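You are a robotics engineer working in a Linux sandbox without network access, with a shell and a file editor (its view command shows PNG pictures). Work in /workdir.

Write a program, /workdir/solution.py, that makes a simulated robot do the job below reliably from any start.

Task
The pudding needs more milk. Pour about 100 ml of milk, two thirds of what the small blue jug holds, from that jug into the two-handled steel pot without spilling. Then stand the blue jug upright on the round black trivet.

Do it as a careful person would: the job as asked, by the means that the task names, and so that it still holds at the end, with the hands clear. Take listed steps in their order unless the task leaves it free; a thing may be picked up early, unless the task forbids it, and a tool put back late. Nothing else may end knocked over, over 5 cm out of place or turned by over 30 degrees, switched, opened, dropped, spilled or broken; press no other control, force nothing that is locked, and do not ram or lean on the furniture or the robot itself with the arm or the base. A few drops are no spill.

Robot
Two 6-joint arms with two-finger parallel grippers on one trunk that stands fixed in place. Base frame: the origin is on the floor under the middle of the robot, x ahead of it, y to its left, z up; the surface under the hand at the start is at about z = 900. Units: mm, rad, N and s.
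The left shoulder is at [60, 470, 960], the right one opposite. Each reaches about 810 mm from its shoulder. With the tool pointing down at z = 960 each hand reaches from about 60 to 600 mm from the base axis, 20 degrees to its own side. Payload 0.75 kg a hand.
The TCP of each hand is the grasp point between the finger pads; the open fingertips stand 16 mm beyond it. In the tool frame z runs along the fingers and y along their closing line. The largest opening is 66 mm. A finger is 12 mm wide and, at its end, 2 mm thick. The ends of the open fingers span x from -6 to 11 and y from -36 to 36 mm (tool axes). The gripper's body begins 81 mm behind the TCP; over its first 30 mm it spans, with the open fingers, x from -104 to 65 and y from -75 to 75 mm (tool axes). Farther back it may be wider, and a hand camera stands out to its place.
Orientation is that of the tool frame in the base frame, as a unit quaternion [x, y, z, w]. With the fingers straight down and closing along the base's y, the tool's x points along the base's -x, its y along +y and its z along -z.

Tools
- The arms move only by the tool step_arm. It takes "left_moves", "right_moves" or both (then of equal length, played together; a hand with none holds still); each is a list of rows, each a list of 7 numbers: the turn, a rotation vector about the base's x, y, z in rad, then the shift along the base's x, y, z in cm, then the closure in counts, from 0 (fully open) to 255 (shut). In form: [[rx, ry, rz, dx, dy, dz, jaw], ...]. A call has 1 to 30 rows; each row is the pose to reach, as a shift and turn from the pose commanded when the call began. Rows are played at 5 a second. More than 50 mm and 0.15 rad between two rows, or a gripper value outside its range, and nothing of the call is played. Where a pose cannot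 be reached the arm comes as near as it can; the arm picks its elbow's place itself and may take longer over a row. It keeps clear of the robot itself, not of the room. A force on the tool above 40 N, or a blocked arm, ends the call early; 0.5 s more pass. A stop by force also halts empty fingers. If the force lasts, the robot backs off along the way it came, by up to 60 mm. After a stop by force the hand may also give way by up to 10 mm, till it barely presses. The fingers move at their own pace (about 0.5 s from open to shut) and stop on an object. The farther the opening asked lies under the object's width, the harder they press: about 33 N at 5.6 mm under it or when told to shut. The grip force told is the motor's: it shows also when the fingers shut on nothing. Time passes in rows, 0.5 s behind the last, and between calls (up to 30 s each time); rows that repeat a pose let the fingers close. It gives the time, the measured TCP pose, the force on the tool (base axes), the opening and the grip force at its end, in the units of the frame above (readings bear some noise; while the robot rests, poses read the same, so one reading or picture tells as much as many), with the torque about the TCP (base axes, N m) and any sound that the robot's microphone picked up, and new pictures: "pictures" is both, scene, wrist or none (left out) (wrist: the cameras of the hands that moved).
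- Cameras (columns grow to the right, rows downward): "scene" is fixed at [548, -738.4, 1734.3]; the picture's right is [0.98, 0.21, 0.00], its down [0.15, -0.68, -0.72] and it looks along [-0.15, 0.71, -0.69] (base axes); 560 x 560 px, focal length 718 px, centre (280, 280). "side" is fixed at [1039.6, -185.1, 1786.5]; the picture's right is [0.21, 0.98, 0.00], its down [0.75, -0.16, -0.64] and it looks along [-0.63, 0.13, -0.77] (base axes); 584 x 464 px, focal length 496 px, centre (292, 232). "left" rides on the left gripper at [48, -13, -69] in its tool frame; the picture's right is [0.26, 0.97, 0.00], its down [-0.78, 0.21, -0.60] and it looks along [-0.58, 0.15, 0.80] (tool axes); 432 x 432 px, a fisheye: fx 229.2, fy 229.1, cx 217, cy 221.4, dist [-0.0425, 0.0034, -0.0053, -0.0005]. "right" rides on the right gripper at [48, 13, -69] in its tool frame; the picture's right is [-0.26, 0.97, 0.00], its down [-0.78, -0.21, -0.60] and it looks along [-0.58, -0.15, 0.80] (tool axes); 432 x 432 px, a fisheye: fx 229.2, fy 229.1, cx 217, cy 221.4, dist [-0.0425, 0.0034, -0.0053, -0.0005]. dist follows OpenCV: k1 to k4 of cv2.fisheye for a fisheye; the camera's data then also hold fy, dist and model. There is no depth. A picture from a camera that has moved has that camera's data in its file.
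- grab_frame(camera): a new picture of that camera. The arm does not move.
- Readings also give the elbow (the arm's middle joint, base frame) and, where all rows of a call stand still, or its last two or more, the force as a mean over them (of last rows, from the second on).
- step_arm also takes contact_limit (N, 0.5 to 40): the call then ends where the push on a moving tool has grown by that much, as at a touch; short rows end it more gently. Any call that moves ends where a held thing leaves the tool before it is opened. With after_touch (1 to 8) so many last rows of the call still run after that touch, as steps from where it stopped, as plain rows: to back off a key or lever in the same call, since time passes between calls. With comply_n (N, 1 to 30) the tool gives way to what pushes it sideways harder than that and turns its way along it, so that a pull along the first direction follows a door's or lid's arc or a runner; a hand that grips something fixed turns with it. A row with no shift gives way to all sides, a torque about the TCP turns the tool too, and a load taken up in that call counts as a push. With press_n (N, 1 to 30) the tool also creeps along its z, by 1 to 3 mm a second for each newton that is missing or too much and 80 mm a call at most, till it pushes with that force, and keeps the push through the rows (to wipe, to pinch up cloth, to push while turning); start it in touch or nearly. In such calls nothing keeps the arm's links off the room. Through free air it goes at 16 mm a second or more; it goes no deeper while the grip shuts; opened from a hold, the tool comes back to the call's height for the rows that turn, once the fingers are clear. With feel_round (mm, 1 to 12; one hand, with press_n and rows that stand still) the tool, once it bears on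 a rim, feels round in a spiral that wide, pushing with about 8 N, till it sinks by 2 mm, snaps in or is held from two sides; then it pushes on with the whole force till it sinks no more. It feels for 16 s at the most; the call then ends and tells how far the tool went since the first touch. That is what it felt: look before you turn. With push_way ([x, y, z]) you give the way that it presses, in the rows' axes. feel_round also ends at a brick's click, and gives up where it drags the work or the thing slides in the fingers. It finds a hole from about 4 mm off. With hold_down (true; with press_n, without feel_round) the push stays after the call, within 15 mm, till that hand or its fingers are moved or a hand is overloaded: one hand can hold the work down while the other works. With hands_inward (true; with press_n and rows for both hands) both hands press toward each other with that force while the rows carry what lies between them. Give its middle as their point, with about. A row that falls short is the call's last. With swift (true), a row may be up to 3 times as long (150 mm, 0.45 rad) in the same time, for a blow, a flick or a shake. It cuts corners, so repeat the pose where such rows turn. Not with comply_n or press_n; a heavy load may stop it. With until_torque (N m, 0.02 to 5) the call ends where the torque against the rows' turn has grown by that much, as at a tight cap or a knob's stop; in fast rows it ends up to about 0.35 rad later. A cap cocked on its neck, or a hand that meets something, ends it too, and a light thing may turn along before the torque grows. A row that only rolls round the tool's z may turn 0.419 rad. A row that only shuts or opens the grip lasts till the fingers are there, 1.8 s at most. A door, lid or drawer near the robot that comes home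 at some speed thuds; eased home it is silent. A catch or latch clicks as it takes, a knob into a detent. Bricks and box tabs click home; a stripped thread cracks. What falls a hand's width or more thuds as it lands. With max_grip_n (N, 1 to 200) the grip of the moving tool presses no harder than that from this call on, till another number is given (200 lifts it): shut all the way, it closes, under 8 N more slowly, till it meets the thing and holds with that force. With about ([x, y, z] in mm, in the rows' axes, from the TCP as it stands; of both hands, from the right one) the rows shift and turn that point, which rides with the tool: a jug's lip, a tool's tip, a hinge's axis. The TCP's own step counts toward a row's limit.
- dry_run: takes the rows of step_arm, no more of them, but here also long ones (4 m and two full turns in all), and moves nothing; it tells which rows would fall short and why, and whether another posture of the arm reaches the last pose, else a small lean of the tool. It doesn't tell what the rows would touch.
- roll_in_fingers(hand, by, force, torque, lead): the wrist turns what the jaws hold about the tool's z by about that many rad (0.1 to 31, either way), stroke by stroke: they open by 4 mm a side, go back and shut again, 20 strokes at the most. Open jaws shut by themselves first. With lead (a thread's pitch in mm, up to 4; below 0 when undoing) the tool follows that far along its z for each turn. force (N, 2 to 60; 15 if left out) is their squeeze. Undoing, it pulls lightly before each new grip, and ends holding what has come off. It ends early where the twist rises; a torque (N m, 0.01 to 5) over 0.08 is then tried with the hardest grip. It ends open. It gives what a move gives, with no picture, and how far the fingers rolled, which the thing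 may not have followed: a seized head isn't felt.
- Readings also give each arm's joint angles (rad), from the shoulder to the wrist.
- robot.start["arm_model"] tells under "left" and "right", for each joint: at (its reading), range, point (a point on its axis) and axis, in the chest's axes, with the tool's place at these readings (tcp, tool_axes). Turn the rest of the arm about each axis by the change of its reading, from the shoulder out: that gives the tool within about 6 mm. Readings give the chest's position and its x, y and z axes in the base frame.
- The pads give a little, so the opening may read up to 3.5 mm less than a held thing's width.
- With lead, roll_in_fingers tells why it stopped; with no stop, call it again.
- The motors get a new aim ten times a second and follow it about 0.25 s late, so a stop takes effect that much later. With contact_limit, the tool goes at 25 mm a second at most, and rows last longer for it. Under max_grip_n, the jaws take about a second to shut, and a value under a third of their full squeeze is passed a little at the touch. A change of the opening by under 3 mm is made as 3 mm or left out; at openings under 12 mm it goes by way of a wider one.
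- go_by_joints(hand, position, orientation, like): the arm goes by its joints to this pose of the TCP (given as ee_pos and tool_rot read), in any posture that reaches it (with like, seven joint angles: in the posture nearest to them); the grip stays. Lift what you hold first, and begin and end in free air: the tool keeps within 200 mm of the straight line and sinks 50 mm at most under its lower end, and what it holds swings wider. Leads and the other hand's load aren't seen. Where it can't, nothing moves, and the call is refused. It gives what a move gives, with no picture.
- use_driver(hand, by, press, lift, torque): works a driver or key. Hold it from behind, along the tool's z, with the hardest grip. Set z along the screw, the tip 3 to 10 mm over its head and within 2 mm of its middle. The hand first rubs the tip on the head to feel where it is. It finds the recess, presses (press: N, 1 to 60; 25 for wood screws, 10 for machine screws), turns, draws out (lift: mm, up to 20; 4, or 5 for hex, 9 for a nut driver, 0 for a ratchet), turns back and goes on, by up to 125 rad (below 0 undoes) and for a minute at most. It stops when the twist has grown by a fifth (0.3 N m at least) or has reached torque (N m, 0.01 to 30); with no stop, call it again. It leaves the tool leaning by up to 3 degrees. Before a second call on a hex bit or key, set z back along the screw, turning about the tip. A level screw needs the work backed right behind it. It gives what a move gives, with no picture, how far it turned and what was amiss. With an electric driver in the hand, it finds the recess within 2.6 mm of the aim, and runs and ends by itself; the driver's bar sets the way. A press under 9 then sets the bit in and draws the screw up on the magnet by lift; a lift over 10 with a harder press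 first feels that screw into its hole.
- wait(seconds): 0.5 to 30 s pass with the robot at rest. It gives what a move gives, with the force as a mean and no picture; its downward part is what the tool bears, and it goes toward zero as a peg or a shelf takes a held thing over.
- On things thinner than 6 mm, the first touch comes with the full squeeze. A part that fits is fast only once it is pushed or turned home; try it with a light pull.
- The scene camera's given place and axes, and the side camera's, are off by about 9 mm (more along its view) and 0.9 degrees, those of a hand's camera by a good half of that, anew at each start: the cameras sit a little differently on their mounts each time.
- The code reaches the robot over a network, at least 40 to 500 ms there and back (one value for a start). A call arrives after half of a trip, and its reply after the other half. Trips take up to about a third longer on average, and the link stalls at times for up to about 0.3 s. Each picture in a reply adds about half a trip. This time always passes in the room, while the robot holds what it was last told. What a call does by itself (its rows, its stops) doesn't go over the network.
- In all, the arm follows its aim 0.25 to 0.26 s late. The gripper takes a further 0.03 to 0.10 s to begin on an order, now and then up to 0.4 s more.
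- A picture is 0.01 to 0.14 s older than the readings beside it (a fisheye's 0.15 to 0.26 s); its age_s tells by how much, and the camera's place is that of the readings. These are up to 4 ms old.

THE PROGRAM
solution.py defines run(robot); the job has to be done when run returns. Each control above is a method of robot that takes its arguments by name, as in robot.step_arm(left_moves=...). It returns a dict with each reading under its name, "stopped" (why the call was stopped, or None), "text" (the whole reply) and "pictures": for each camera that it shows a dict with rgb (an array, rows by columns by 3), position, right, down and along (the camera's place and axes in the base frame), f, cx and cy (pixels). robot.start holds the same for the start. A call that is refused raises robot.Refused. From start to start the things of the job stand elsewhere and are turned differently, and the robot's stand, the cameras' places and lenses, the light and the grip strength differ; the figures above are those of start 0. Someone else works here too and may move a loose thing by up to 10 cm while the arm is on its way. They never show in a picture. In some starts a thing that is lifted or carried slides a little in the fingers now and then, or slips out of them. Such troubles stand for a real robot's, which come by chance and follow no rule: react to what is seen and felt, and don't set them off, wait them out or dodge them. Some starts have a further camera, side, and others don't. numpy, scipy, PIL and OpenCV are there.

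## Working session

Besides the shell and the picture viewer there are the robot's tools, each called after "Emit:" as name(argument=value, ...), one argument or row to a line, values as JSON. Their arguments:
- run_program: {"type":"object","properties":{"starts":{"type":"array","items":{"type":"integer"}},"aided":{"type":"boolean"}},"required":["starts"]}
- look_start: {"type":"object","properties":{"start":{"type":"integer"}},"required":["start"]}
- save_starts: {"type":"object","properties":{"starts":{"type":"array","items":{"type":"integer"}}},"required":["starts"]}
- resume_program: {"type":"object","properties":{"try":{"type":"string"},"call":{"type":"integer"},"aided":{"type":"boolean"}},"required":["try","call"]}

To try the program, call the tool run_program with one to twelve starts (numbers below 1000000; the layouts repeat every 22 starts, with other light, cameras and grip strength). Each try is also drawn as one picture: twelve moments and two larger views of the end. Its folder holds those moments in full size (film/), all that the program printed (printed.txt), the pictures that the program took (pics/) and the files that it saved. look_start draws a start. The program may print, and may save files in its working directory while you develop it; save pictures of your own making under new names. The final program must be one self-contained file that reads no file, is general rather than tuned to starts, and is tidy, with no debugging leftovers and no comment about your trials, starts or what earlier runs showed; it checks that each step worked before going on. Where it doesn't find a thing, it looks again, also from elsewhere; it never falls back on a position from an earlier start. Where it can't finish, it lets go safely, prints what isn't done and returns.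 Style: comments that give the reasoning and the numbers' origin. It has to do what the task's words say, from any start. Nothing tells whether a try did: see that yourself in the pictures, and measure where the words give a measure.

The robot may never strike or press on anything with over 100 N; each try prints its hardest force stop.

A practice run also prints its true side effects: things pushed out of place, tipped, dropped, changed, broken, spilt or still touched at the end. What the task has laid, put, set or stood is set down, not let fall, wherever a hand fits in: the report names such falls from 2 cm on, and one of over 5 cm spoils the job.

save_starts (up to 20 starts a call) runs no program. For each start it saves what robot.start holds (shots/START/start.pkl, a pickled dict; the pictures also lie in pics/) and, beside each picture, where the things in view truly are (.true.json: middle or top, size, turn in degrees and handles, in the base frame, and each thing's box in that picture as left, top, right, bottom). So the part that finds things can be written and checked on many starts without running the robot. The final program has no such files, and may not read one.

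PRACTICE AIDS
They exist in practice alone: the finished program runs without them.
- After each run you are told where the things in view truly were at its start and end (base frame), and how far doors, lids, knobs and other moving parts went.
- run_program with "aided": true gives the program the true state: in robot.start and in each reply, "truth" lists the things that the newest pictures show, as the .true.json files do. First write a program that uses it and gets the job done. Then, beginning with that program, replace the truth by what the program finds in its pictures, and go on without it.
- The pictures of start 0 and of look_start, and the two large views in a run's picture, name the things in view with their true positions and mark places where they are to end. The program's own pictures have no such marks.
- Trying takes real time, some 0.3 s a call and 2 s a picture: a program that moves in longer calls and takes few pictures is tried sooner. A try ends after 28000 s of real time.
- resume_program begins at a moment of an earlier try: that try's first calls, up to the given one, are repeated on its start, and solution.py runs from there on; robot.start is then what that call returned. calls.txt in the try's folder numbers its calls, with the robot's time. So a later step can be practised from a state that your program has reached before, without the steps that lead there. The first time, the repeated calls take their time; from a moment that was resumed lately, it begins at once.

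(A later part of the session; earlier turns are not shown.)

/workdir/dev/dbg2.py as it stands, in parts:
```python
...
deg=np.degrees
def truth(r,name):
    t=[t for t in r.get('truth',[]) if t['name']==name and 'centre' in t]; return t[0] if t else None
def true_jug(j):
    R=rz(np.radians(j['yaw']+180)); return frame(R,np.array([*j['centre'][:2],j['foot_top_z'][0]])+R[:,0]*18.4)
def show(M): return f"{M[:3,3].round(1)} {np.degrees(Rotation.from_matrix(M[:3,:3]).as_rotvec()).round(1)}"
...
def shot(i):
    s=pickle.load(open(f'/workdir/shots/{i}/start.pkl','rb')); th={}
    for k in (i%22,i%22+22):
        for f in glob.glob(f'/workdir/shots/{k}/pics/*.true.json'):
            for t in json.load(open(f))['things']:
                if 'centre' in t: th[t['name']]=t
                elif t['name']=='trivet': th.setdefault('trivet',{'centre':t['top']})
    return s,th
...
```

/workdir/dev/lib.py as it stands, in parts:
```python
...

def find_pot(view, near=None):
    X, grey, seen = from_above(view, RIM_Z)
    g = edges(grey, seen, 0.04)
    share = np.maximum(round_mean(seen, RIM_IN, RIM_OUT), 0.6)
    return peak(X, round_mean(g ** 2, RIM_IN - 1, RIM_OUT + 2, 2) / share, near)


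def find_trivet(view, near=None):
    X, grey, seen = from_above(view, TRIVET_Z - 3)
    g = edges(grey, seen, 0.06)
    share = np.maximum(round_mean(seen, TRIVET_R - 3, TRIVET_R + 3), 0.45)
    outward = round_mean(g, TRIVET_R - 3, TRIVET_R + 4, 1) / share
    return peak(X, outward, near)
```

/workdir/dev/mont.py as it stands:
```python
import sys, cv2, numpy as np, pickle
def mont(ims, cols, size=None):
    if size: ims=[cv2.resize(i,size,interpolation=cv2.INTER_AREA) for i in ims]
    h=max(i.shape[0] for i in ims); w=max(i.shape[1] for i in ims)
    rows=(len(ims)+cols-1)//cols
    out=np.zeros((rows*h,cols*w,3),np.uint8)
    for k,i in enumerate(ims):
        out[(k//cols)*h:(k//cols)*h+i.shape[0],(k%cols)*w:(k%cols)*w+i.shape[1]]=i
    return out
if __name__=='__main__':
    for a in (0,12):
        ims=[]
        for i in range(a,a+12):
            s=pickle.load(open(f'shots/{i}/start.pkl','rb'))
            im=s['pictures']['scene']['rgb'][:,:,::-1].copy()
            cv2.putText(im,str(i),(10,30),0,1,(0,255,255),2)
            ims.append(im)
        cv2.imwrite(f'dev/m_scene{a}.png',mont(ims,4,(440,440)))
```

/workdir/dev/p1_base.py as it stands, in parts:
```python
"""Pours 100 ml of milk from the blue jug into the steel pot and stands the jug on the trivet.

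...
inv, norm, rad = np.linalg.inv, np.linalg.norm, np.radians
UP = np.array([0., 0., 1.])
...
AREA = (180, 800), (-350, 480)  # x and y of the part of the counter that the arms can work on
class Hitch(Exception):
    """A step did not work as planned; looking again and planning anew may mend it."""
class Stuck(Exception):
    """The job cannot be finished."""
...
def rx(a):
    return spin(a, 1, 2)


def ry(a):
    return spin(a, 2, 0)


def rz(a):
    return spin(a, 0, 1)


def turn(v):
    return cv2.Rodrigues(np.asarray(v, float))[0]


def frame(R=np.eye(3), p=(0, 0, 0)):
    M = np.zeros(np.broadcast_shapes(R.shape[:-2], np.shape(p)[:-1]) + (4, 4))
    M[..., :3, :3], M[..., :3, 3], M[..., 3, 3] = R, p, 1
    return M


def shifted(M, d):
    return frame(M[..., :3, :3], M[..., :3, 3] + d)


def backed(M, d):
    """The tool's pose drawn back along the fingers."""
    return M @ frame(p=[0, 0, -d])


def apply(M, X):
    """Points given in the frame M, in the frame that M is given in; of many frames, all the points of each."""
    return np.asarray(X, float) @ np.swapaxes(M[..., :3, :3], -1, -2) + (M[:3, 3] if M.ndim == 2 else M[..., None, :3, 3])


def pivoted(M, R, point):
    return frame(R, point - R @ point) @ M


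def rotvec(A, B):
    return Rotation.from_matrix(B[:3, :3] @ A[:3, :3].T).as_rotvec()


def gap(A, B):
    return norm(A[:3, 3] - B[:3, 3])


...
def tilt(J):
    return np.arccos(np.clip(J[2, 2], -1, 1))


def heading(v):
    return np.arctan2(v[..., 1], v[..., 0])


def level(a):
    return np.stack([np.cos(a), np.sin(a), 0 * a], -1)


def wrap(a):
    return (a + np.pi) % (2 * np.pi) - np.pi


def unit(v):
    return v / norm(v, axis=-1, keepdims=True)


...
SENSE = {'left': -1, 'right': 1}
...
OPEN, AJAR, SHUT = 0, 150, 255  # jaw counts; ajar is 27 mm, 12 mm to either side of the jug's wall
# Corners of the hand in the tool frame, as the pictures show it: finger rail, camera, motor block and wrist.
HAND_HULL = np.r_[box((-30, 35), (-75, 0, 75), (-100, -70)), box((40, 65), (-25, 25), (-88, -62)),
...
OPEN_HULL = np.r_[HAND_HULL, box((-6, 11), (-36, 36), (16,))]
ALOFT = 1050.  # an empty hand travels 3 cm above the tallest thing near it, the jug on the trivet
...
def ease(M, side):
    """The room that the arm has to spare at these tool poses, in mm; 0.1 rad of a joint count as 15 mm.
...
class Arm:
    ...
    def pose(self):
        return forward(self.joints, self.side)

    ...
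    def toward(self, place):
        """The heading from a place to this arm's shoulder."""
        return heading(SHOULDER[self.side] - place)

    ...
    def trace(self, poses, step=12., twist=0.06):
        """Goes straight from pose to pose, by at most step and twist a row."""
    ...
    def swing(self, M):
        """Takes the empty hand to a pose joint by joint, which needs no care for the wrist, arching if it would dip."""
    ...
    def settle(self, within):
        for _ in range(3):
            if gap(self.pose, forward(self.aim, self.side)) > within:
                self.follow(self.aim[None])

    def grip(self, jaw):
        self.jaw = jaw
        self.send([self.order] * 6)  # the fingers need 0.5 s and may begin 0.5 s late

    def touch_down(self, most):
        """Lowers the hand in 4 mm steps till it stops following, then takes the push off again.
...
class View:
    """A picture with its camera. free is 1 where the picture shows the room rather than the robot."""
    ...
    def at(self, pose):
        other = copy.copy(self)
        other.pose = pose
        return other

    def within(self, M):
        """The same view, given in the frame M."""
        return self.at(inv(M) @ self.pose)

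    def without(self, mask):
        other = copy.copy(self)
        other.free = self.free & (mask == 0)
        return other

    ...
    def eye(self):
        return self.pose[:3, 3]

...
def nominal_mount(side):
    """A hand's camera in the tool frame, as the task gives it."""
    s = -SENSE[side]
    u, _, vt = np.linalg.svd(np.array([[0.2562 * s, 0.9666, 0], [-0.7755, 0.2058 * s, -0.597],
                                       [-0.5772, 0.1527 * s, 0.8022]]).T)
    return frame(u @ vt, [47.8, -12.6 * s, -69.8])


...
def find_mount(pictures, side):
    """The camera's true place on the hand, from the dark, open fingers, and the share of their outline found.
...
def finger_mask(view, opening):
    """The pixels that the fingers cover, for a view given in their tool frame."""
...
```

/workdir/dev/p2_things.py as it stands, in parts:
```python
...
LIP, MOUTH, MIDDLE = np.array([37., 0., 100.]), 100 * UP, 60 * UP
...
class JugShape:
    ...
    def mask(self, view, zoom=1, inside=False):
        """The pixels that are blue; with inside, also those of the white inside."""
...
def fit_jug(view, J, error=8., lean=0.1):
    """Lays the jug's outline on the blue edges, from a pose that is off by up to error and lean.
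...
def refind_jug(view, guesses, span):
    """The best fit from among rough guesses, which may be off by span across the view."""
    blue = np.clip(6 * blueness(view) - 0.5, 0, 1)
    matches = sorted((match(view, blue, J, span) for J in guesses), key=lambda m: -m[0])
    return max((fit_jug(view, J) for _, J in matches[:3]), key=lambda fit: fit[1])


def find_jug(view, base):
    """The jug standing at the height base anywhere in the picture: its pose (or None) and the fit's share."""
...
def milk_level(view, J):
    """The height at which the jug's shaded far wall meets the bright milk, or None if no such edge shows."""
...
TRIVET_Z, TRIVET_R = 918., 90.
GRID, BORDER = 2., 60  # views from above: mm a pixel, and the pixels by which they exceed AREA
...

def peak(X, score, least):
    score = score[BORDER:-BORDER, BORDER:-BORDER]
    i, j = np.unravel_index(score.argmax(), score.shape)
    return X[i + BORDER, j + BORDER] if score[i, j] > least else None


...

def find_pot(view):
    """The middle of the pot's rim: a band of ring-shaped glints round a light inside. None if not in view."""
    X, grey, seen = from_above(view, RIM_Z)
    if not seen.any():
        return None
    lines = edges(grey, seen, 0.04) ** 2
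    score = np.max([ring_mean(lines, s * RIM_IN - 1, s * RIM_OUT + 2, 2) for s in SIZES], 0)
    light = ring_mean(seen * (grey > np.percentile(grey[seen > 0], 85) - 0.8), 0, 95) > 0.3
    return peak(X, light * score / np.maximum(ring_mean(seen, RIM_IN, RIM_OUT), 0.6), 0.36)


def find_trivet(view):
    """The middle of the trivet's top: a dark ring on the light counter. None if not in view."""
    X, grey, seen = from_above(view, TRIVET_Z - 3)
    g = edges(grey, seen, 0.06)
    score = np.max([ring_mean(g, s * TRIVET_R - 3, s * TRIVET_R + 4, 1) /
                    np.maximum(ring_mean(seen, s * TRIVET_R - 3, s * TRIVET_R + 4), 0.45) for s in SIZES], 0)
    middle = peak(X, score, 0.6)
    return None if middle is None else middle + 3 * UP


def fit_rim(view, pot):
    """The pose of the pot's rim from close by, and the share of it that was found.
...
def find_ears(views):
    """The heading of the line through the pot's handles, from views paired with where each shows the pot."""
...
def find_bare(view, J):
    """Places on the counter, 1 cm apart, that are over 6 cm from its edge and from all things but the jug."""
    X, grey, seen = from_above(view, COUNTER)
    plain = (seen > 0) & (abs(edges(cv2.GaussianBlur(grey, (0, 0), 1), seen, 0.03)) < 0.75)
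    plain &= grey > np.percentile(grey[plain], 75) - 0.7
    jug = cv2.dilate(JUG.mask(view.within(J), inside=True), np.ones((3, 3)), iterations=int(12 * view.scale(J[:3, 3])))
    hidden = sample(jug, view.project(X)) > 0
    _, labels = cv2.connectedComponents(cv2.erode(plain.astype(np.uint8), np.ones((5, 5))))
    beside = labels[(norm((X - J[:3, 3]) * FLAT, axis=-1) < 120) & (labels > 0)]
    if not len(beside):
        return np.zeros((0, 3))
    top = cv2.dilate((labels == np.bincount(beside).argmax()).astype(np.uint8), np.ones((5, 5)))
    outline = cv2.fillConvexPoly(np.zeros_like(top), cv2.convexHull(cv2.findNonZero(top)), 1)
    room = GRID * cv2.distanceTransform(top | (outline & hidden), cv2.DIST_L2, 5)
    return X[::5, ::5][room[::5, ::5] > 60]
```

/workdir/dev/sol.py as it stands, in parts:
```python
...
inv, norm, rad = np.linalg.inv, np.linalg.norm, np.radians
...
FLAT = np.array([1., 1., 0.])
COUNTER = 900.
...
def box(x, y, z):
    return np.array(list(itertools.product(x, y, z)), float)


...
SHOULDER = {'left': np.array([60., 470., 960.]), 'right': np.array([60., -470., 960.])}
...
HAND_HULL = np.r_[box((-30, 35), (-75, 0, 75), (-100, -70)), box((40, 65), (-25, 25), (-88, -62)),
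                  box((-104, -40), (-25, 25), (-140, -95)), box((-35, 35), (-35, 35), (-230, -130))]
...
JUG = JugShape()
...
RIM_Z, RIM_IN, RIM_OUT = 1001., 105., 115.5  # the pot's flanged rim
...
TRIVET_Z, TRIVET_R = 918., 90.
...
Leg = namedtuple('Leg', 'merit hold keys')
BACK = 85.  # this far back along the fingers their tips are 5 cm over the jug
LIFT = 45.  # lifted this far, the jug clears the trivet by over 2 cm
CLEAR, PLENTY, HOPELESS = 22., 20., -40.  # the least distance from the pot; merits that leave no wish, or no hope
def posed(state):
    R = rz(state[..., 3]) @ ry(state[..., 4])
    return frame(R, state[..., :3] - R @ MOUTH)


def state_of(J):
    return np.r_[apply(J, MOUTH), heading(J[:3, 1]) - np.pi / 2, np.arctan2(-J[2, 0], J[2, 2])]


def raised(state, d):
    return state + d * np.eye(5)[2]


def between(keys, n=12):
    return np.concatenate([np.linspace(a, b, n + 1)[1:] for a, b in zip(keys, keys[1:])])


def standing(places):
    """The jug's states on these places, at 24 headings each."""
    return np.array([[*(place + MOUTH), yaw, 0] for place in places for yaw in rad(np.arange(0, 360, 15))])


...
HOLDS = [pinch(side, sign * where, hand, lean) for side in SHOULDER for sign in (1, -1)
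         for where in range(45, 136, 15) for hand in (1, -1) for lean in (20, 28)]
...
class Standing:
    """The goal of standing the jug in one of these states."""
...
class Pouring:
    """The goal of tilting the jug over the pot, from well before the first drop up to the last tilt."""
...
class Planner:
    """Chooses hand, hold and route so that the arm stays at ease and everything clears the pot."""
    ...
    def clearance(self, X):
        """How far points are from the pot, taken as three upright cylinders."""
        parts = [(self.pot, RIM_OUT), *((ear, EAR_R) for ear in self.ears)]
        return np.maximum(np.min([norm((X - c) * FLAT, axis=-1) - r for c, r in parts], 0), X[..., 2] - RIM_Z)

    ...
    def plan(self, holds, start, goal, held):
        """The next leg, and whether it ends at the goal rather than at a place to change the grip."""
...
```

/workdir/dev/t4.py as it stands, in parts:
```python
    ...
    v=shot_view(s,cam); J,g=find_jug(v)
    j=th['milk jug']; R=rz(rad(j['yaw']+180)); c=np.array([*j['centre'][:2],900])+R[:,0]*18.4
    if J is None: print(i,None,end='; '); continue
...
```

View /workdir/dev/out.png

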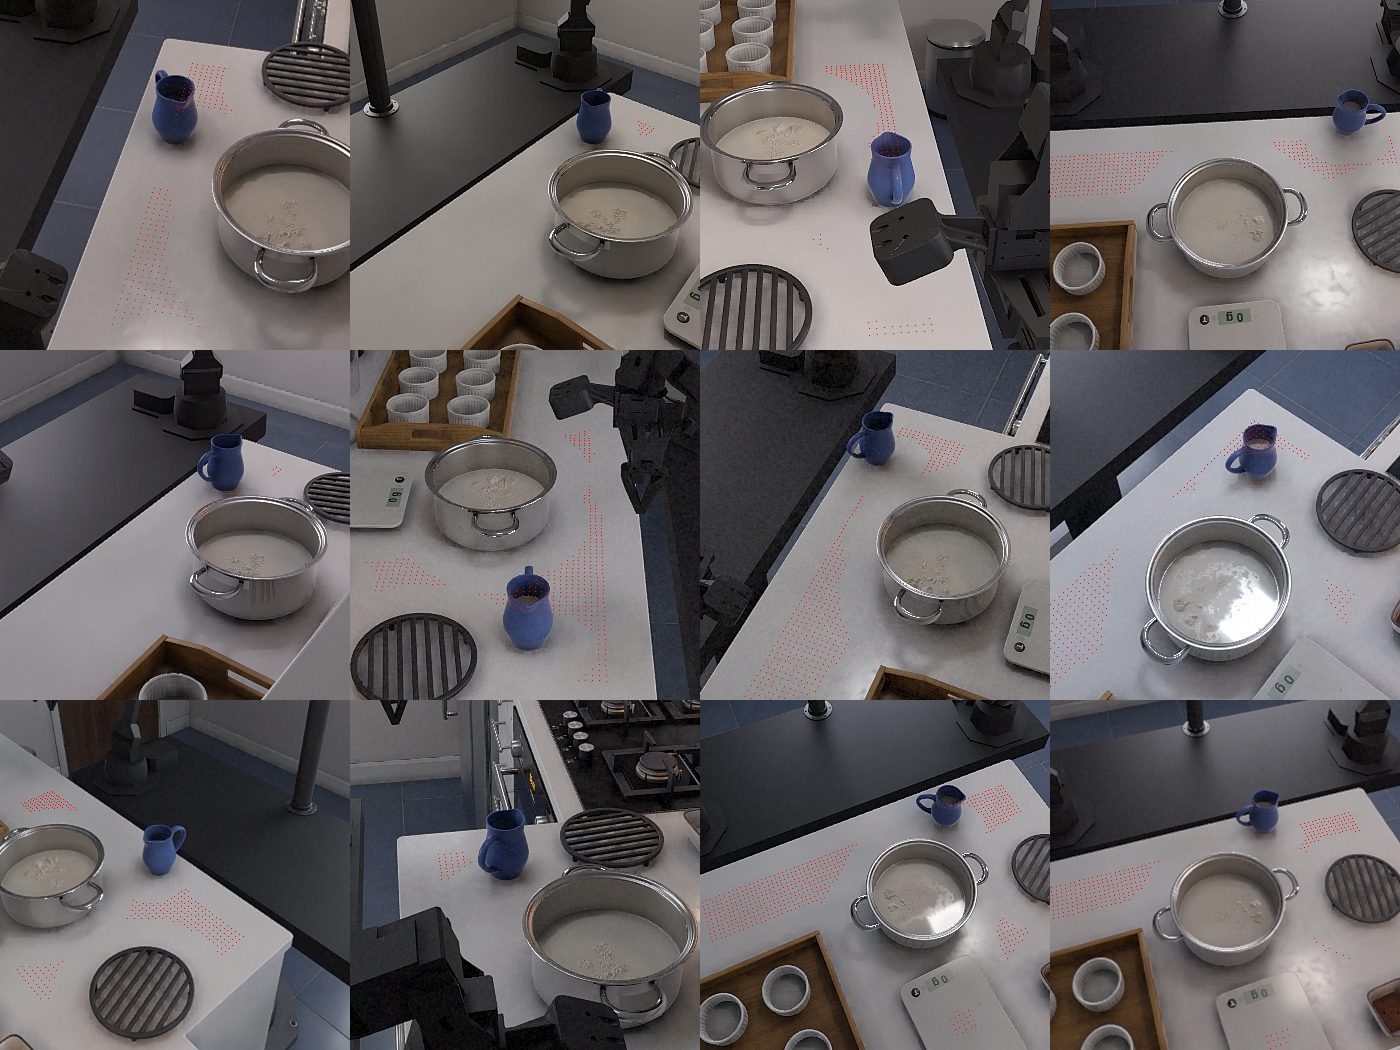

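```bash
cd /workdir/dev; cat > t8.py <<'EOF'
from dbg2 import *
import time
def onto(tr):
    offs=[0,12,24,36]
    places=[tr+ d*unit((SHOULDER['left']-tr)*FLAT) for d in offs]
    return Standing(standing(places),np.repeat([0.4*d for d in offs],24))
for i in map(int,sys.argv[1:]):
    s,th=shot(i); Jt=true_jug(th['milk jug'])
    pot=np.r_[th['steel pot']['centre'][:2],RIM_Z]; tr=np.r_[th['trivet']['centre'][:2],TRIVET_Z]; ears=rad(th['steel pot']['yaw'])
    bare=box(np.arange(pot[0]-290+56,500,6),np.arange(-150,250,6),[COUNTER])
    t0=time.time(); P=Planner(pot,ears,tr,bare)
    msg=f"{i} jug {Jt[:2,3].round()} {deg(heading(Jt[:3,0])):.0f}"
    st=state_of(Jt); holds=HOLDS; held=False
    for goal in (Pouring(pot,rad(54),rad(73)),onto(tr)):
        for n in range(3):
            leg,final=P.plan(holds,st,goal,held)
            if leg.hold is None: msg+=' NONE'; break
            g=leg.hold.grasp
            J=posed(between(leg.keys)); M=J@g; e=ease(M,leg.hold.side); c=P.clearance(np.concatenate([apply(J, JUG.hull), apply(M, HAND_HULL)], 1)).min()
            msg+=f" [{leg.hold.side[0]} {leg.merit:.0f} e{e.min():.0f}@{e.argmin()} c{c:.0f} w{deg(heading(g[:3,3])):.0f} l{deg(np.arccos(-g[2,2])):.0f} t{deg(leg.keys[-1,3]-leg.keys[0,3]):.0f} {leg.keys[-1,:2].round() if not(final and isinstance(goal,Pouring)) else 'POUR'}]"
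            if final: st=leg.keys[2]; holds=[leg.hold._replace(cost=0)]; held=True; break
            st=leg.keys[-1]; holds=HOLDS; held=False
    print(msg,round(time.time()-t0,1),leg.hold and norm(leg.keys[-1,:2]-tr[:2]).round(),flush=True)
EOF
python t8.py $(seq 0 21)
```

```text
0 jug [376.  96.] -55 [l 19 e19@23 c82 w-60 l21 t-50 [346.   0.]] [r 19 e21@47 c24 w-90 l21 t-12 POUR] [r 15 e19@23 c55 w-90 l21 t12 [346.   0.]] [l 15 e15@23 c71 w-60 l21 t45 [584. 285.]] 0.2 0.0
1 jug [334. 154.] -64 [l 19 e30@23 c75 w-60 l21 t-71 [296.   0.]] [r 20 e39@0 c24 w-90 l21 t20 POUR] [r 10 e72@23 c36 w-90 l21 t-5 [296. -42.]] [l 10 e20@23 c52 w-60 l28 t60 [582. 215.]] 0.2 0.0
2 jug [346. -29.] -88 [r 19 e42@0 c24 w-90 l21 t-30 POUR] [r 12 e72@23 c33 w-90 l21 t-2 [296. -42.]] [l 12 e24@23 c53 w-60 l28 t30 [561. 206.]] 0.1 0.0
3 jug [283. 234.] -104 [l 20 e33@23 c72 w-60 l21 t-31 [290.   0.]] [r 20 e41@0 c24 w-90 l21 t21 POUR] [r 20 e35@23 c35 w-90 l21 t-21 [290.   0.]] [l 20 e33@23 c50 w-60 l21 t45 [550. 282.]] 0.3 0.0
4 jug [326. 163.] 77 [l 19 e30@23 c75 w-120 l21 t-152 [296.   0.]] [r 20 e35@0 c24 w-90 l21 t-40 POUR] [r 19 e33@23 c33 w-90 l21 t-20 [296.   0.]] [l 19 e20@23 c47 w-60 l21 t60 [560. 246.]] 0.3 0.0
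5 jug [435. 260.] 92 [l 11 e28@47 c24 w90 l21 t15 POUR] [l 16 e16@23 c45 w90 l21 t43 [594. 324.]] 0.0 0.0
6 jug [303. 178.] 62 [l 19 e30@23 c75 w-90 l21 t-167 [296.   0.]] [r 20 e45@55 c24 w-90 l21 t-10 POUR] [r 0 e14@23 c22 w-90 l21 t-80 [296. -42.]] [l 0 e19@23 c30 w60 l28 t15 [597. 244.]] 0.2 24.0
7 jug [449. 141.] 77 [l -9 e8@23 c89 w-135 l28 t-152 [346.   0.]] [r 19 e22@0 c56 w-120 l21 t-90 [346. -84.]] [r 20 e45@56 c24 w-90 l21 t44 POUR] [r -47 e-2@23 c27 w-90 l21 t-104 [346. -84.]] [l -47 e-23@23 c34 w60 l28 t45 [632. 208.]] 0.5 36.0
8 jug [313. -28.] -3 [r 19 e25@0 c80 w105 l21 t-42 [296. -78.]] [r 19 e45@52 c24 w-90 l21 t-73 POUR] [r 14 e40@23 c31 w-90 l21 t-2 [296.   0.]] [l 14 e20@23 c73 w-75 l21 t60 [540. 201.]] 0.2 12.0
9 jug [427. 217.] 51 [l 0 e11@60 c24 w90 l21 t66 POUR] [l -2 e13@23 c56 w90 l21 t33 [585. 280.]] 0.1 36.0
10 jug [350. 144.] 58 [l 11 e28@47 c24 w90 l21 t51 POUR] [l 20 e20@23 c39 w90 l21 t26 [578. 297.]] 0.0 0.0
11 jug [296.  47.] 98 [l 15 e24@23 c81 w45 l21 t97 [294.   0.]] [r 15 e27@53 c24 w90 l21 t47 POUR] [r 16 e41@23 c31 w90 l21 t-17 [294.   0.]] [l 16 e16@23 c64 w-60 l21 t60 [544. 201.]] 0.3 0.0
12 jug [376. 168.] 94 [l 14 e23@23 c65 w45 l21 t101 [298.   0.]] [r 14 e26@55 c24 w90 l21 t49 POUR] [r 1 e32@23 c31 w90 l21 t-79 [298. -42.]] [l 1 e21@23 c38 w60 l28 t15 [583. 219.]] 0.3 24.0
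13 jug [419. 184.] 36 [l 14 e15@23 c76 w-90 l21 t-126 [346.   0.]] [r 14 e20@0 c24 w-90 l21 t-27 POUR] [r -26 e50@23 c56 w-90 l21 t12 [346. -42.]] [l -26 e-3@23 c20 w-60 l28 t45 [609. 212.]] 0.3 36.0
14 jug [343. 147.] 96 [l 15 e23@23 c91 w45 l21 t99 [296.   0.]] [r 15 e27@53 c24 w90 l21 t47 POUR] [r 17 e40@23 c31 w90 l21 t-17 [296.   0.]] [l 17 e18@23 c78 w-60 l21 t75 [556. 227.]] 0.3 0.0
15 jug [374. 251.] 77 [l 11 e28@47 c24 w90 l21 t32 POUR] [l 10 e22@23 c36 w90 l21 t41 [575. 283.]] 0.0 24.0
16 jug [300. 181.] 108 [l 16 e26@23 c87 w45 l21 t87 [288.   0.]] [r 17 e27@53 c24 w90 l21 t48 POUR] [r 20 e43@23 c33 w90 l21 t-18 [288.   0.]] [l 20 e30@23 c84 w-60 l21 t15 [512. 241.]] 0.3 0.0
17 jug [338. 188.] -146 [l 20 e30@23 c75 w-60 l21 t11 [296.   0.]] [r 20 e39@0 c24 w-90 l21 t20 POUR] [r 5 e67@23 c35 w-90 l21 t-20 [296. -42.]] [l 5 e15@23 c54 w-60 l28 t75 [591. 221.]] 0.2 0.0
18 jug [381.  89.] 52 [l -9 e4@47 c24 w90 l21 t70 POUR] [l -12 e6@23 c63 w90 l21 t-47 [346.   0.]] [l -12 e12@23 c32 w90 l28 t75 [623. 293.]] 0.3 36.0
19 jug [287. 251.] -95 [l 20 e30@23 c75 w-60 l21 t-40 [296.   0.]] [r 20 e39@0 c24 w-90 l21 t20 POUR] [r 20 e33@23 c33 w-90 l21 t-20 [296.   0.]] [l 20 e30@23 c64 w-60 l21 t30 [537. 268.]] 0.2 0.0
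20 jug [378. 129.] -50 [l 19 e30@23 c94 w-60 l21 t-85 [296.   0.]] [r 20 e38@0 c24 w-90 l21 t17 POUR] [r 2 e14@23 c33 w-90 l21 t-77 [296. -42.]] [l 2 e22@23 c23 w60 l28 t0 [575. 208.]] 0.2 24.0
21 jug [337.  94.] 106 [l 15 e23@23 c53 w45 l21 t89 [296.   0.]] [r 15 e26@56 c24 w90 l21 t50 POUR] [r 12 e73@23 c36 w90 l21 t-5 [296. -42.]] [l 12 e23@23 c22 w-60 l28 t45 [588. 245.]] 0.3 0.0
```

```bash
cd /workdir/dev; cat > p4_job.py <<'EOF'
# ---------------------------------------------------------------------------------------------- the job
WANTED, STATED, SLACK = 100., 150., 15.  # ml: to be poured, in the jug as the task says, and "about"
# From the jug's shape: the ml under each level, and the tilt at which it runs over with so many ml in it.
LEVELS = [10, 20, 30, 40, 50, 60, 70], [12, 36, 66, 101, 133, 162, 186]
BRIM = [20, 50, 100, 150, 190], rad([80, 73, 63.5, 54, 44])
PARK = {side: frame(np.diag([-1., 1, -1]), [300, S[1], 1160]) for side, S in SHOULDER.items()}  # beside the work


class Hand(Arm):
    """An arm with its camera, and with what it has learnt about its own errors."""

    def __init__(self, robot, side):
        super().__init__(robot, side)
        self.mount, self.open_pictures = nominal_mount(side), [robot.start['pictures'][side]]
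        self.askew, self.offset = np.eye(3), np.zeros(3)

    def look(self, calibrate=False):
        picture = self.robot.grab_frame(camera=self.side)['pictures'][self.side]
        if self.opening > 64:
            self.open_pictures.append(picture)
        if calibrate:
            mount, share = find_mount(self.open_pictures[-6:], self.side)
            if share < 0.5:
                raise Hitch(f'cannot make out the {self.side} fingers')
            self.mount = mount
        view = View(picture, self.mount)
        # The lens is dark from 60 degrees off its axis, and the finger rail fills the picture's foot.
        x, y = np.moveaxis((np.indices(view.free.shape)[::-1].T.swapaxes(0, 1) - view.c) / view.f, -1, 0)
        view = view.without(finger_mask(view, self.opening) | (np.hypot(x, y) > 1) | (y > 0.63))
        return view.at(self.pose @ self.mount)

    def face(self, target, distance, elevation, high):
        """Brings the camera to where it shows target high rad above the picture's middle, clear of the fingers."""
        poses, merits = [], []
        for aside, up in itertools.product(rad([0, 15, -15, 30, -30, 50, -50]), (UP, -UP)):
            along = -np.cos(elevation) * level(self.toward(target) + aside) - np.sin(elevation) * UP
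            right = unit(np.cross(along, up))
            camera = frame(np.array([right, np.cross(along, right), along]).T @ rx(-high), target - distance * along)
            poses.append(camera @ inv(self.mount))
            headroom = apply(poses[-1], OPEN_HULL)[:, 2].min() - ALOFT
            merits.append(min(ease(poses[-1], self.side), PLENTY + headroom, PLENTY) - 15 * abs(aside))
        self.jaw = OPEN
        self.swing(poses[np.argmax(merits)])

    def park(self):
        if gap(self.pose, PARK[self.side]) > 40:
            self.swing(PARK[self.side])

    def levelled(self, M):
        """The turn about the TCP, whose place is read well, that makes something upright that is read as M."""
        return pivoted(np.eye(4), turn(np.cross(M[:3, 2], UP)), self.pose[:3, 3])

    def learn(self, read, true):
        """Notes how the arm misreads the jug's pose. The joints' play and sag turn with the arm's plane."""
        Z = rz(self.toward(true[:3, 3]))
        self.askew, self.offset = Z.T @ read[:3, :3] @ true[:3, :3].T @ Z, apply(read, MOUTH) - apply(true, MOUTH)

    def as_read(self, J):
        Z = rz(self.toward(J[:3, 3]))
        return shifted(pivoted(J, Z @ self.askew @ Z.T, apply(J, MOUTH)), self.offset)

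    def as_true(self, J):
        Z = rz(self.toward(J[:3, 3]))
        return shifted(pivoted(J, Z @ self.askew.T @ Z.T, apply(J, MOUTH)), -self.offset)


class Job:
    def __init__(self, robot):
        self.robot, self.hands = robot, {side: Hand(robot, side) for side in SHOULDER}
        self.aims = {camera: None for camera in ('scene', 'side') if camera in robot.start['pictures']}
        self.jug = self.pot = self.ears = self.trivet = self.bare = None
        self.hand = self.hold = None  # the hand that is at the jug, and its hold once it has shut
        self.way_back = None  # while the jug is over the pot: the states through which it leaves
        self.full, self.left = None, None  # ml at first, and now
        self.gauged = False  # whether the milk's level has been seen since the last pour

    # ---- seeing

    def fixed_view(self, camera):
        return View(self.robot.grab_frame(camera=camera)['pictures'][camera], self.aims[camera])

    def views(self):
        """The fixed cameras; these again with the free hands out of their way; then those hands' own cameras."""
        yield from map(self.fixed_view, self.aims)
        free = [hand for hand in self.hands.values() if hand is not self.hand]
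        for hand in free:
            hand.park()
        yield from map(self.fixed_view, self.aims)
        for hand in free:
            for x, y in (450, 250), (500, 100), (400, 0):
                hand.face(np.array([x, -SENSE[hand.side] * y, COUNTER]), 400, rad(55), rad(22))
                yield hand.look()
            hand.park()

    def search(self, find, name):
        for view in self.views():
            found = find(view)
            if found is not None:
                return found
        raise Stuck(f'no camera shows {name}')

    def base_at(self, place):
        on_trivet = self.trivet is not None and norm((place - self.trivet) * FLAT) < TRIVET_R
        return TRIVET_Z if on_trivet else COUNTER

    def standing_jug(self, view):
        J, share = find_jug(view, COUNTER)
        return J if share > 0.5 and tilt(J) < 0.25 else None

    def sight(self, hand, view, guess=None):
        """Finds the standing jug in a hand's view, first near the guess. Notes its true pose, gives the one read."""
        J, share = (None, 0) if guess is None else refind_jug(view, [guess], 30)
        if share < 0.65:
            J = self.standing_jug(view)
            J, share = (J, 0) if J is None else fit_jug(view, J)
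        if share < 0.55 or tilt(J) > 0.25:
            self.jug = None
            raise Hitch('the jug is not standing where it was')
        true = hand.levelled(J) @ J
        self.jug = frame(true[:3, :3], true[:3, 3] * FLAT + self.base_at(true[:3, 3]) * UP)
        return J

    def gauge(self, hand):
        """A look into the standing jug, just steep enough to see its far wall down to the milk: the ml, or None."""
        self.make_way(hand)
        expected = np.interp(self.left or STATED, *LEVELS[::-1])
        hand.face(apply(self.jug, MOUTH), 190, np.arctan((MOUTH[2] - expected + 18) / 58), rad(18))
        view = hand.look()
        height = milk_level(view, self.sight(hand, view))
        return None if height is None else np.interp(height, *LEVELS)

    def survey(self):
        """Brings the places of pot and trivet up to date. Tells whether the trivet was seen.

        A fixed camera is aimed a degree or two wrong, some cm at its distance. The hands know better where
        the jug is, so the camera's aim is first set right by the jug.
        """
        pot = trivet = None
        for camera in self.aims:
            view = self.fixed_view(camera)
            J, share = refind_jug(view, [self.jug], 70)
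            if share > 0.55:
                seen, known = (unit(apply(M, MIDDLE) - view.eye) for M in (J, self.jug))
                self.aims[camera] = pivoted(view.pose, turn(np.cross(seen, known)), view.eye)
            if self.aims[camera] is not None:
                view = view.at(self.aims[camera])
                view = view.without(JUG.mask(view.within(self.jug), inside=True))
                pot = find_pot(view) if pot is None else pot
                trivet = find_trivet(view) if trivet is None else trivet
            if pot is not None and trivet is not None:
                break
        self.pot, self.trivet = self.pot if pot is None else pot, self.trivet if trivet is None else trivet
        return trivet is not None

    def scout(self):
        """A hand looks at the pot's handles and at the counter before it, which the fixed cameras may not see."""
        hand = self.hands['right' if self.jug[1, 3] > self.pot[1] - 100 else 'left']
        self.make_way(hand)
        hand.face(self.pot * FLAT + [-150, 30, COUNTER], 390, rad(52), rad(24))
        view = hand.look()
        rim = self.rim(view)
        view = view.at(hand.levelled(rim) @ view.pose)
        view = view.at(shifted(view.pose, self.pot - apply(hand.levelled(rim), rim[:3, 3])))
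        self.ears, self.bare = find_ears([(view, self.pot)]), find_bare(view, self.jug)

    def rim(self, view):
        pot = find_pot(view, self.pot)
        rim, share = fit_rim(view, self.pot if pot is None else pot)
        if share < 0.35:
            self.pot = None
            raise Hitch('the pot is not where it was')
        return rim

    def look_round(self):
        """Finds whatever is not known, at first or after a surprise."""
        if self.jug is None:
            self.jug = self.search(self.standing_jug, 'the jug standing')
            milk = self.gauge(min(self.hands.values(), key=lambda hand: norm(SHOULDER[hand.side] - self.jug[:3, 3])))
            if self.full is None:
                self.full = self.left = milk if milk is not None and abs(milk - STATED) < 50 else STATED
        self.survey()
        if self.pot is None:
            self.pot = self.search(find_pot, 'the pot')
        if self.trivet is None:
            self.trivet = self.search(find_trivet, 'the trivet')
        if self.bare is None:
            self.scout()

    # ---- handling

    def other(self, hand):
        return next(other for other in self.hands.values() if other is not hand)

    def make_way(self, hand):
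        self.other(hand).park()

    def pick(self, hold):
        """Comes down over the jug's wall in steps, each aimed by a new picture, then shuts and lifts."""
        hand, planned = self.hands[hold.side], self.jug
        self.make_way(hand)
        hand.jaw = OPEN
        hand.swing(backed(planned @ hold.grasp, BACK))
        J = self.sight(hand, hand.look(calibrate=True), planned)
        if gap(self.jug, planned) > 30 or norm(rotvec(self.jug, planned)) > 0.3:
            return  # it has been moved, so another hold may be better
        self.hand, hand.jaw = hand, AJAR
        for back in (45, 20, 0):  # the tips are 12 mm over the rim, 12 mm under it, and home
            hand.trace([backed(J @ hold.grasp, back)], step=6)
            hand.settle(1.)
            aimed, (J, share) = J, fit_jug(hand.look(), J)
            if share < 0.45 or gap(J @ hold.grasp, aimed @ hold.grasp) > 12:
                raise Hitch('the jug shifted under the fingers')
        hand.grip(SHUT)
        self.hold = hold._replace(grasp=inv(J) @ hand.pose, cost=0)
        self.check_hold()
        J = hand.pose @ inv(self.hold.grasp)
        true = hand.levelled(J) @ J
        hand.learn(J, frame(true[:3, :3], true[:3, 3] * FLAT + self.base_at(true[:3, 3]) * UP))
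        hand.trace([shifted(hand.pose, LIFT * UP)], step=6)
        self.check_hold()

    def check_hold(self):
        """Sees how the jug lies in the fingers by now. A hold that has slid toward the rim is not fit to pour with."""
        hand = self.hand
        view, J = hand.look(), hand.pose @ inv(self.hold.grasp)
        fit, share = fit_jug(view, J)
        if share < 0.6:
            fit, share = max((fit, share), refind_jug(view, [J @ frame(ry(a), MOUTH - ry(a) @ MOUTH)
                                                             for a in (0, -0.25, 0.25)], 20), key=lambda f: f[1])
        grasp = inv(fit) @ hand.pose
        if not 1.5 < hand.opening < 14 or share < 0.35 or not 70 < grasp[2, 3] < 112:
            self.hold = None
            raise Hitch('the jug is not in the fingers')
        self.hold = self.hold._replace(grasp=grasp, pours=self.hold.pours and grasp[2, 3] < 90.5)
        self.jug = hand.as_true(fit)

    def carry(self, states, **pace):
        self.hand.trace([self.hand.as_read(J) @ self.hold.grasp for J in posed(np.array(states))], **pace)
        self.jug = self.hand.as_true(self.hand.pose @ inv(self.hold.grasp))

    def set_down(self, state):
        hand = self.hand
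        self.carry([raised(state, 16)], step=6)
        hand.settle(2.)
        hand.touch_down(50)
        self.let_go()

    def let_go(self):
        """Opens, draws the fingers off the wall without brushing it, and sees that the jug stands."""
        hand, grasp = self.hand, self.hold.grasp
        hand.grip(AJAR)
        self.hold = None
        J, share = fit_jug(hand.look(), hand.pose @ inv(grasp))
        middle = shifted(hand.pose, (J @ grasp)[:3, 3] - hand.pose[:3, 3]) if share > 0.5 else hand.pose
        hand.trace([backed(middle, 10), backed(middle, 45)], step=6)
        self.withdraw()
        self.sight(hand, hand.look(), J)

    def withdraw(self):
        """Takes the empty hand up and away from the jug, sideways only once its tips are over the rim."""
        hand = self.hand
        hand.trace([backed(hand.pose, max(TRIVET_Z + MOUTH[2] + 25 - hand.pose[2, 3], 1))], step=8)
        hand.jaw = OPEN
        hand.trace([shifted(hand.pose, 25 * level(hand.toward(hand.pose[:3, 3])) + 25 * UP)], step=8)
        self.hand = None

    def bring(self, goal):
        """Takes one step toward the goal: picks the jug up, or carries it. Gives the leg once it is at the goal."""
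        held = self.hold is not None
        leg, final = Planner(self.pot, self.ears, self.trivet, self.bare).plan(
            [self.hold] if held else HOLDS, state_of(self.jug), goal, held)
        if leg.merit < HOPELESS - 20:
            raise Stuck('the arms cannot reach far enough')
        if not held:
            self.pick(leg.hold)
            return None
        self.carry(between(leg.keys[:3], 6))
        self.check_hold()
        if final:
            return leg
        self.set_down(leg.keys[-1])
        return None

    # ---- pouring

    def watch(self, watcher):
        """The jug's true tilt, as the idle hand sees it against the pot's rim. The holding arm learns from it."""
        hand, view = self.hand, watcher.look()
        read = hand.pose @ inv(self.hold.grasp)
        guess = hand.as_true(read)
        if self.seen is None:
            world = inv(frame(p=self.pot) @ inv(self.rim(view)))
        else:
            world = self.seen
        hidden = finger_mask(view.within(world @ guess @ self.hold.grasp), hand.opening)
        J, share = refind_jug(view.without(hidden), [world @ guess], 35)
        hidden = cv2.dilate(hidden | JUG.mask(view.within(J), inside=True), np.ones((9, 9)))
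        rim, found = fit_rim(view.without(hidden), apply(world, self.pot))
        if min(share, found) < 0.35:
            raise Hitch('the idle hand cannot make out the jug over the pot')
        self.seen = rim @ frame(p=-self.pot)
        self.jug = inv(self.seen) @ J
        hand.learn(read, self.jug)
        return state_of(self.jug)[4]

    def pour(self):
        """Tilts the jug, 4 degrees a second, to where no more than the rest stays in it. Repeating this does no harm."""
        last = np.interp(self.full - WANTED, *BRIM)
        goal = Pouring(self.pot, np.interp(self.left, *BRIM), last)
        leg = self.bring(goal)
        if leg is None or not self.hold.pours:
            return
        hand, watcher, keys = self.hand, self.other(self.hand), leg.keys
        self.way_back, self.seen = (keys[2:5], hand.askew, hand.offset), None
        self.carry(between(keys[2:4], 4), step=9, twist=0.04)
        watcher.face(self.pot + 45 * UP + 30 * level(hand.toward(self.pot)), 300, rad(35), rad(25))
        self.watch(watcher)
        for state in keys[4:-1]:
            self.carry([state], step=6, twist=0.015)
            self.watch(watcher)
        angle, self.gauged = state_of(self.jug)[4], False
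        for short in (2.5, 0, 0, 0):
            if angle < last - rad(short + 0.6):
                self.carry([keys[-1] - rad(short) * np.eye(5)[4]], step=6, twist=0.015)
                angle = self.watch(watcher)
        self.robot.wait(seconds=6)
        self.left = np.interp(-max(angle, self.watch(watcher)), -BRIM[1], BRIM[0])
        self.leave_pot()

    def leave_pot(self):
        """Tips the jug back over the pot, lets the last drop fall there, and takes it out from over the rim."""
        (entry, ready, brim), askew, offset = self.way_back
        angle = state_of(self.hand.as_true(self.hand.pose @ inv(self.hold.grasp)))[4]
        if angle > brim[4]:
            self.carry([brim], step=6, twist=0.04)
            self.robot.wait(seconds=1.5)
        self.make_way(self.hand)
        self.hand.askew, self.hand.offset = askew, offset
        self.carry([ready, entry] if angle > ready[4] else [entry], step=9, twist=0.05)
        self.way_back = None
        self.check_hold()

    def stand(self):
        """Stands the jug on the trivet: in its middle, or as little toward the shoulder as the reach demands."""
        trivet, side = self.trivet, min(SHOULDER, key=lambda side: norm(SHOULDER[side] - self.trivet))
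        states = standing([trivet + d * unit((SHOULDER[side] - trivet) * FLAT) for d in (0, 10, 20, 30, 40)])
        # The foot stays wholly on the trivet up to 60 mm off its middle; the handle should not hang out far either.
        off = np.max([norm((apply(posed(states), [[x, 0, 0]])[:, 0] - trivet) * FLAT, axis=1) for x in (0, -18)], 0)
        leg = self.bring(Standing(states[off < 48], 0.4 * off[off < 48]))
        if leg is None:
            return
        if not self.survey():
            seen = find_trivet(self.hand.look(), trivet)
            self.trivet = None if seen is None else seen
        if self.trivet is not None and norm(self.trivet - trivet) < 20:
            self.set_down(leg.keys[-1] + np.r_[self.trivet - trivet, 0, 0])

    # ---- the whole

    def step(self):
        """Looks, and does the next thing that is due. Tells whether all is done."""
        self.look_round()
        if self.hold is None and not self.gauged and self.left < self.full:
            nearest = min(self.hands.values(), key=lambda hand: gap(hand.pose, self.jug))
            self.seen_milk, self.gauged = self.gauge(nearest), True
        if self.full - self.left < WANTED - SLACK:
            self.pour()
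        elif self.hold is not None or norm((self.jug[:3, 3] - self.trivet) * FLAT) > 56:
            self.stand()
        else:
            return True
        return False

    def recover(self):
        """Gets back to a state that can be planned from."""
        if self.hold is not None and self.hand.opening < 1.5:
            self.hold = None
        if self.hold is not None and self.way_back is not None:
            self.leave_pot()
        elif self.hold is not None:
            self.check_hold()
        elif self.hand is not None:
            self.way_back = self.jug = None
            self.hand.grip(AJAR)
            self.withdraw()

    def finish(self):
        for hand in self.hands.values():
            hand.park()


def run(robot):
    job, troubled = Job(robot), False
    try:
        for _ in range(30):
            try:
                if troubled:
                    job.recover()
                troubled = False
                if job.step():
                    break
            except Hitch as hitch:
                print('Hitch:', hitch)
                troubled = True
    except Stuck as reason:
        print('Stuck:', reason)
    job.finish()
EOF
python - <<'EOF'
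s=open('p2_things.py').read()
old=s[s.index("def peak(X, score, least):"):s.index("SIZES = ")]
s=s.replace(old,'''def peak(X, score, least, near):
    """The best place in AREA, or within 13 cm of near: as far as a thing may be moved and misjudged."""
    X, score = X[BORDER:-BORDER, BORDER:-BORDER], score[BORDER:-BORDER, BORDER:-BORDER]
    score = score if near is None else score * (norm((X - near) * FLAT, axis=-1) < 130)
    return X[np.unravel_index(score.argmax(), score.shape)] if score.max() > least else None


''')
s=s.replace("def find_pot(view):","def find_pot(view, near=None):").replace("0.6), 0.36)","0.6), 0.48 if near is None else 0.25, near)")
s=s.replace("def find_trivet(view):","def find_trivet(view, near=None):").replace("peak(X, score, 0.6)","peak(X, score, 0.6, near)")
s=s.replace("return X[::5, ::5][room[::5, ::5] > 60]","return X[::3, ::3][room[::3, ::3] > 50]").replace("Places on the counter, 1 cm apart, that are over 6 cm from","Places on the counter that are over 5 cm from")
open('p2_things.py','w').write(s)
EOF
cat > wrap.py <<'EOF'
# dev wrapper: logs every call and the Job's steps
import sys, os, time, pickle, traceback; sys.path.insert(0,'/workdir/dev')
import sol
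from dbg2 import *
class Spy:
    def __init__(s,robot):
        s._r=robot; s.start=robot.start; s.Refused=robot.Refused; s.log=[('start',{},robot.start)]; s.f=open('log.txt','a'); s.truth={}; s.t=0; s.fmax=0; s.note(robot.start)
    def note(s,r):
        for t in r.get('truth',[]) or []:
            if 'centre' in t: s.truth[t['name']]=t
        s.t=r.get('time_s',s.t)
        for h in ('left','right'):
            if h+'_contact_force' in r: s.fmax=max(s.fmax,norm(r[h+'_contact_force']))
    def __getattr__(s,n):
        def call(*a,**k):
            r=getattr(s._r,n)(*a,**k); s.log.append((n,k,r)); s.note(r); return r
        return call
    def say(s,*a): print(len(s.log)-1,f'{s.t:.0f}s',*a,file=s.f,flush=True)
    def save(s): pickle.dump(s.log,open('log.pkl','wb'))
def brief(x):
    if isinstance(x,sol.Leg): return f"Leg({x.merit:.0f} {x.hold and x.hold.side} {x.hold and show(x.hold.grasp)} to {None if x.keys is None else x.keys[-1]})"
    if isinstance(x,tuple): return '('+', '.join(brief(y) for y in x)+')'
    if isinstance(x,np.ndarray) and x.shape==(4,4): return show(x)
    if isinstance(x,np.ndarray) and x.size>8: return f'array{x.shape}'
    if isinstance(x,(float,np.floating)): return f'{x:.3f}'
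    return str(x)
def run(robot):
    R=Spy(robot); jobs=[]; depth=[0]
    def tap(owner,name,extra=None,top=False):
        f=getattr(owner,name)
        def g(*a,**k):
            depth[0]+=not isinstance(owner,type) and owner is sol
            try: r=f(*a,**k)
            except sol.Hitch as h: R.say('  !',name,h); raise
            finally: depth[0]-=not isinstance(owner,type) and owner is sol
            if depth[0]==0: R.say(name,brief(r),extra(*a) if extra else '')
            if name in ('look',): R.log[-1][2]['view']=(r.pose,a[0].mount,a[0].opening)
            return r
        setattr(owner,name,g)
    def tj(j=None):
        t=R.truth.get('milk jug'); return '' if t is None else f"| true {t['centre']} yaw {t.get('yaw')} tilt {t.get('tilt')}"
    def mine(j): 
        if j.jug is None: return 'no jug'
        f,R.fmax=R.fmax,0
        return f"mid {apply(j.jug,[-18.4,0,50]).round()} yaw {deg(heading(-j.jug[:3,0])):.0f} tilt {deg(tilt(j.jug)):.1f} {tj()} F{f:.0f}"
    for n in ('fit_jug','refind_jug','find_jug','fit_rim','find_pot','find_trivet','find_mount','milk_level','find_bare','find_ears'): tap(sol,n)
    tap(sol.Planner,'plan')
    tap(sol.Job,'sight',lambda j,*a: mine(j)); tap(sol.Job,'gauge')
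    tap(sol.Job,'survey',lambda j: f"pot {j.pot} trivet {j.trivet} | {[R.truth.get(n,{}).get('centre') for n in ('steel pot','trivet')]}")
    tap(sol.Job,'check_hold',lambda j: f"grasp {show(j.hold.grasp)} open {j.hand.opening} askew {deg(Rotation.from_matrix(j.hand.askew).as_rotvec())} {j.hand.offset} {mine(j)}")
    tap(sol.Job,'watch',lambda j,w: f"deg {deg(state_of(j.jug)[4]):.1f} lip {(apply(j.jug,LIP)-j.pot).round()} askew {deg(Rotation.from_matrix(j.hand.askew).as_rotvec())} {j.hand.offset} {mine(j)}")
    tap(sol.Arm,'touch_down',lambda h,m: f"{h.pose[:3,3]} {h.reply[h.side+'_contact_force']}")
    tap(sol.Hand,'face',lambda h,*a: f"{h.side} {show(h.pose)} ease {ease(h.pose,h.side):.0f}")
    look=sol.Hand.look
    def look2(h,*a,**k):
        v=look(h,*a,**k); R.log[-1][2]['view']=(v.pose,h.mount,h.opening); R.log[-1][2]['by']=sys._getframe(1).f_code.co_name; return v
    sol.Hand.look=look2
    hook=globals().get('HOOK')
    if hook: hook(R)
    t0=time.process_time()
    try: sol.run(R)
    except Exception: R.say(traceback.format_exc()); raise
    finally: R.say('cpu',round(time.process_time()-t0)); R.save()
EOF
cat > mk.sh <<'EOF'
#!/bin/bash
# mk.sh dev|final
cd /workdir/dev; cat p1_base.py p2_things.py p3_plan.py p4_job.py > sol.py
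if [ "$1" = final ]; then cp sol.py ../solution.py; else cat wrap.py $2 > ../solution.py; fi
python -c "import sol" 
EOF
chmod +x mk.sh; ./mk.sh dev
```

```text
(no output)
```

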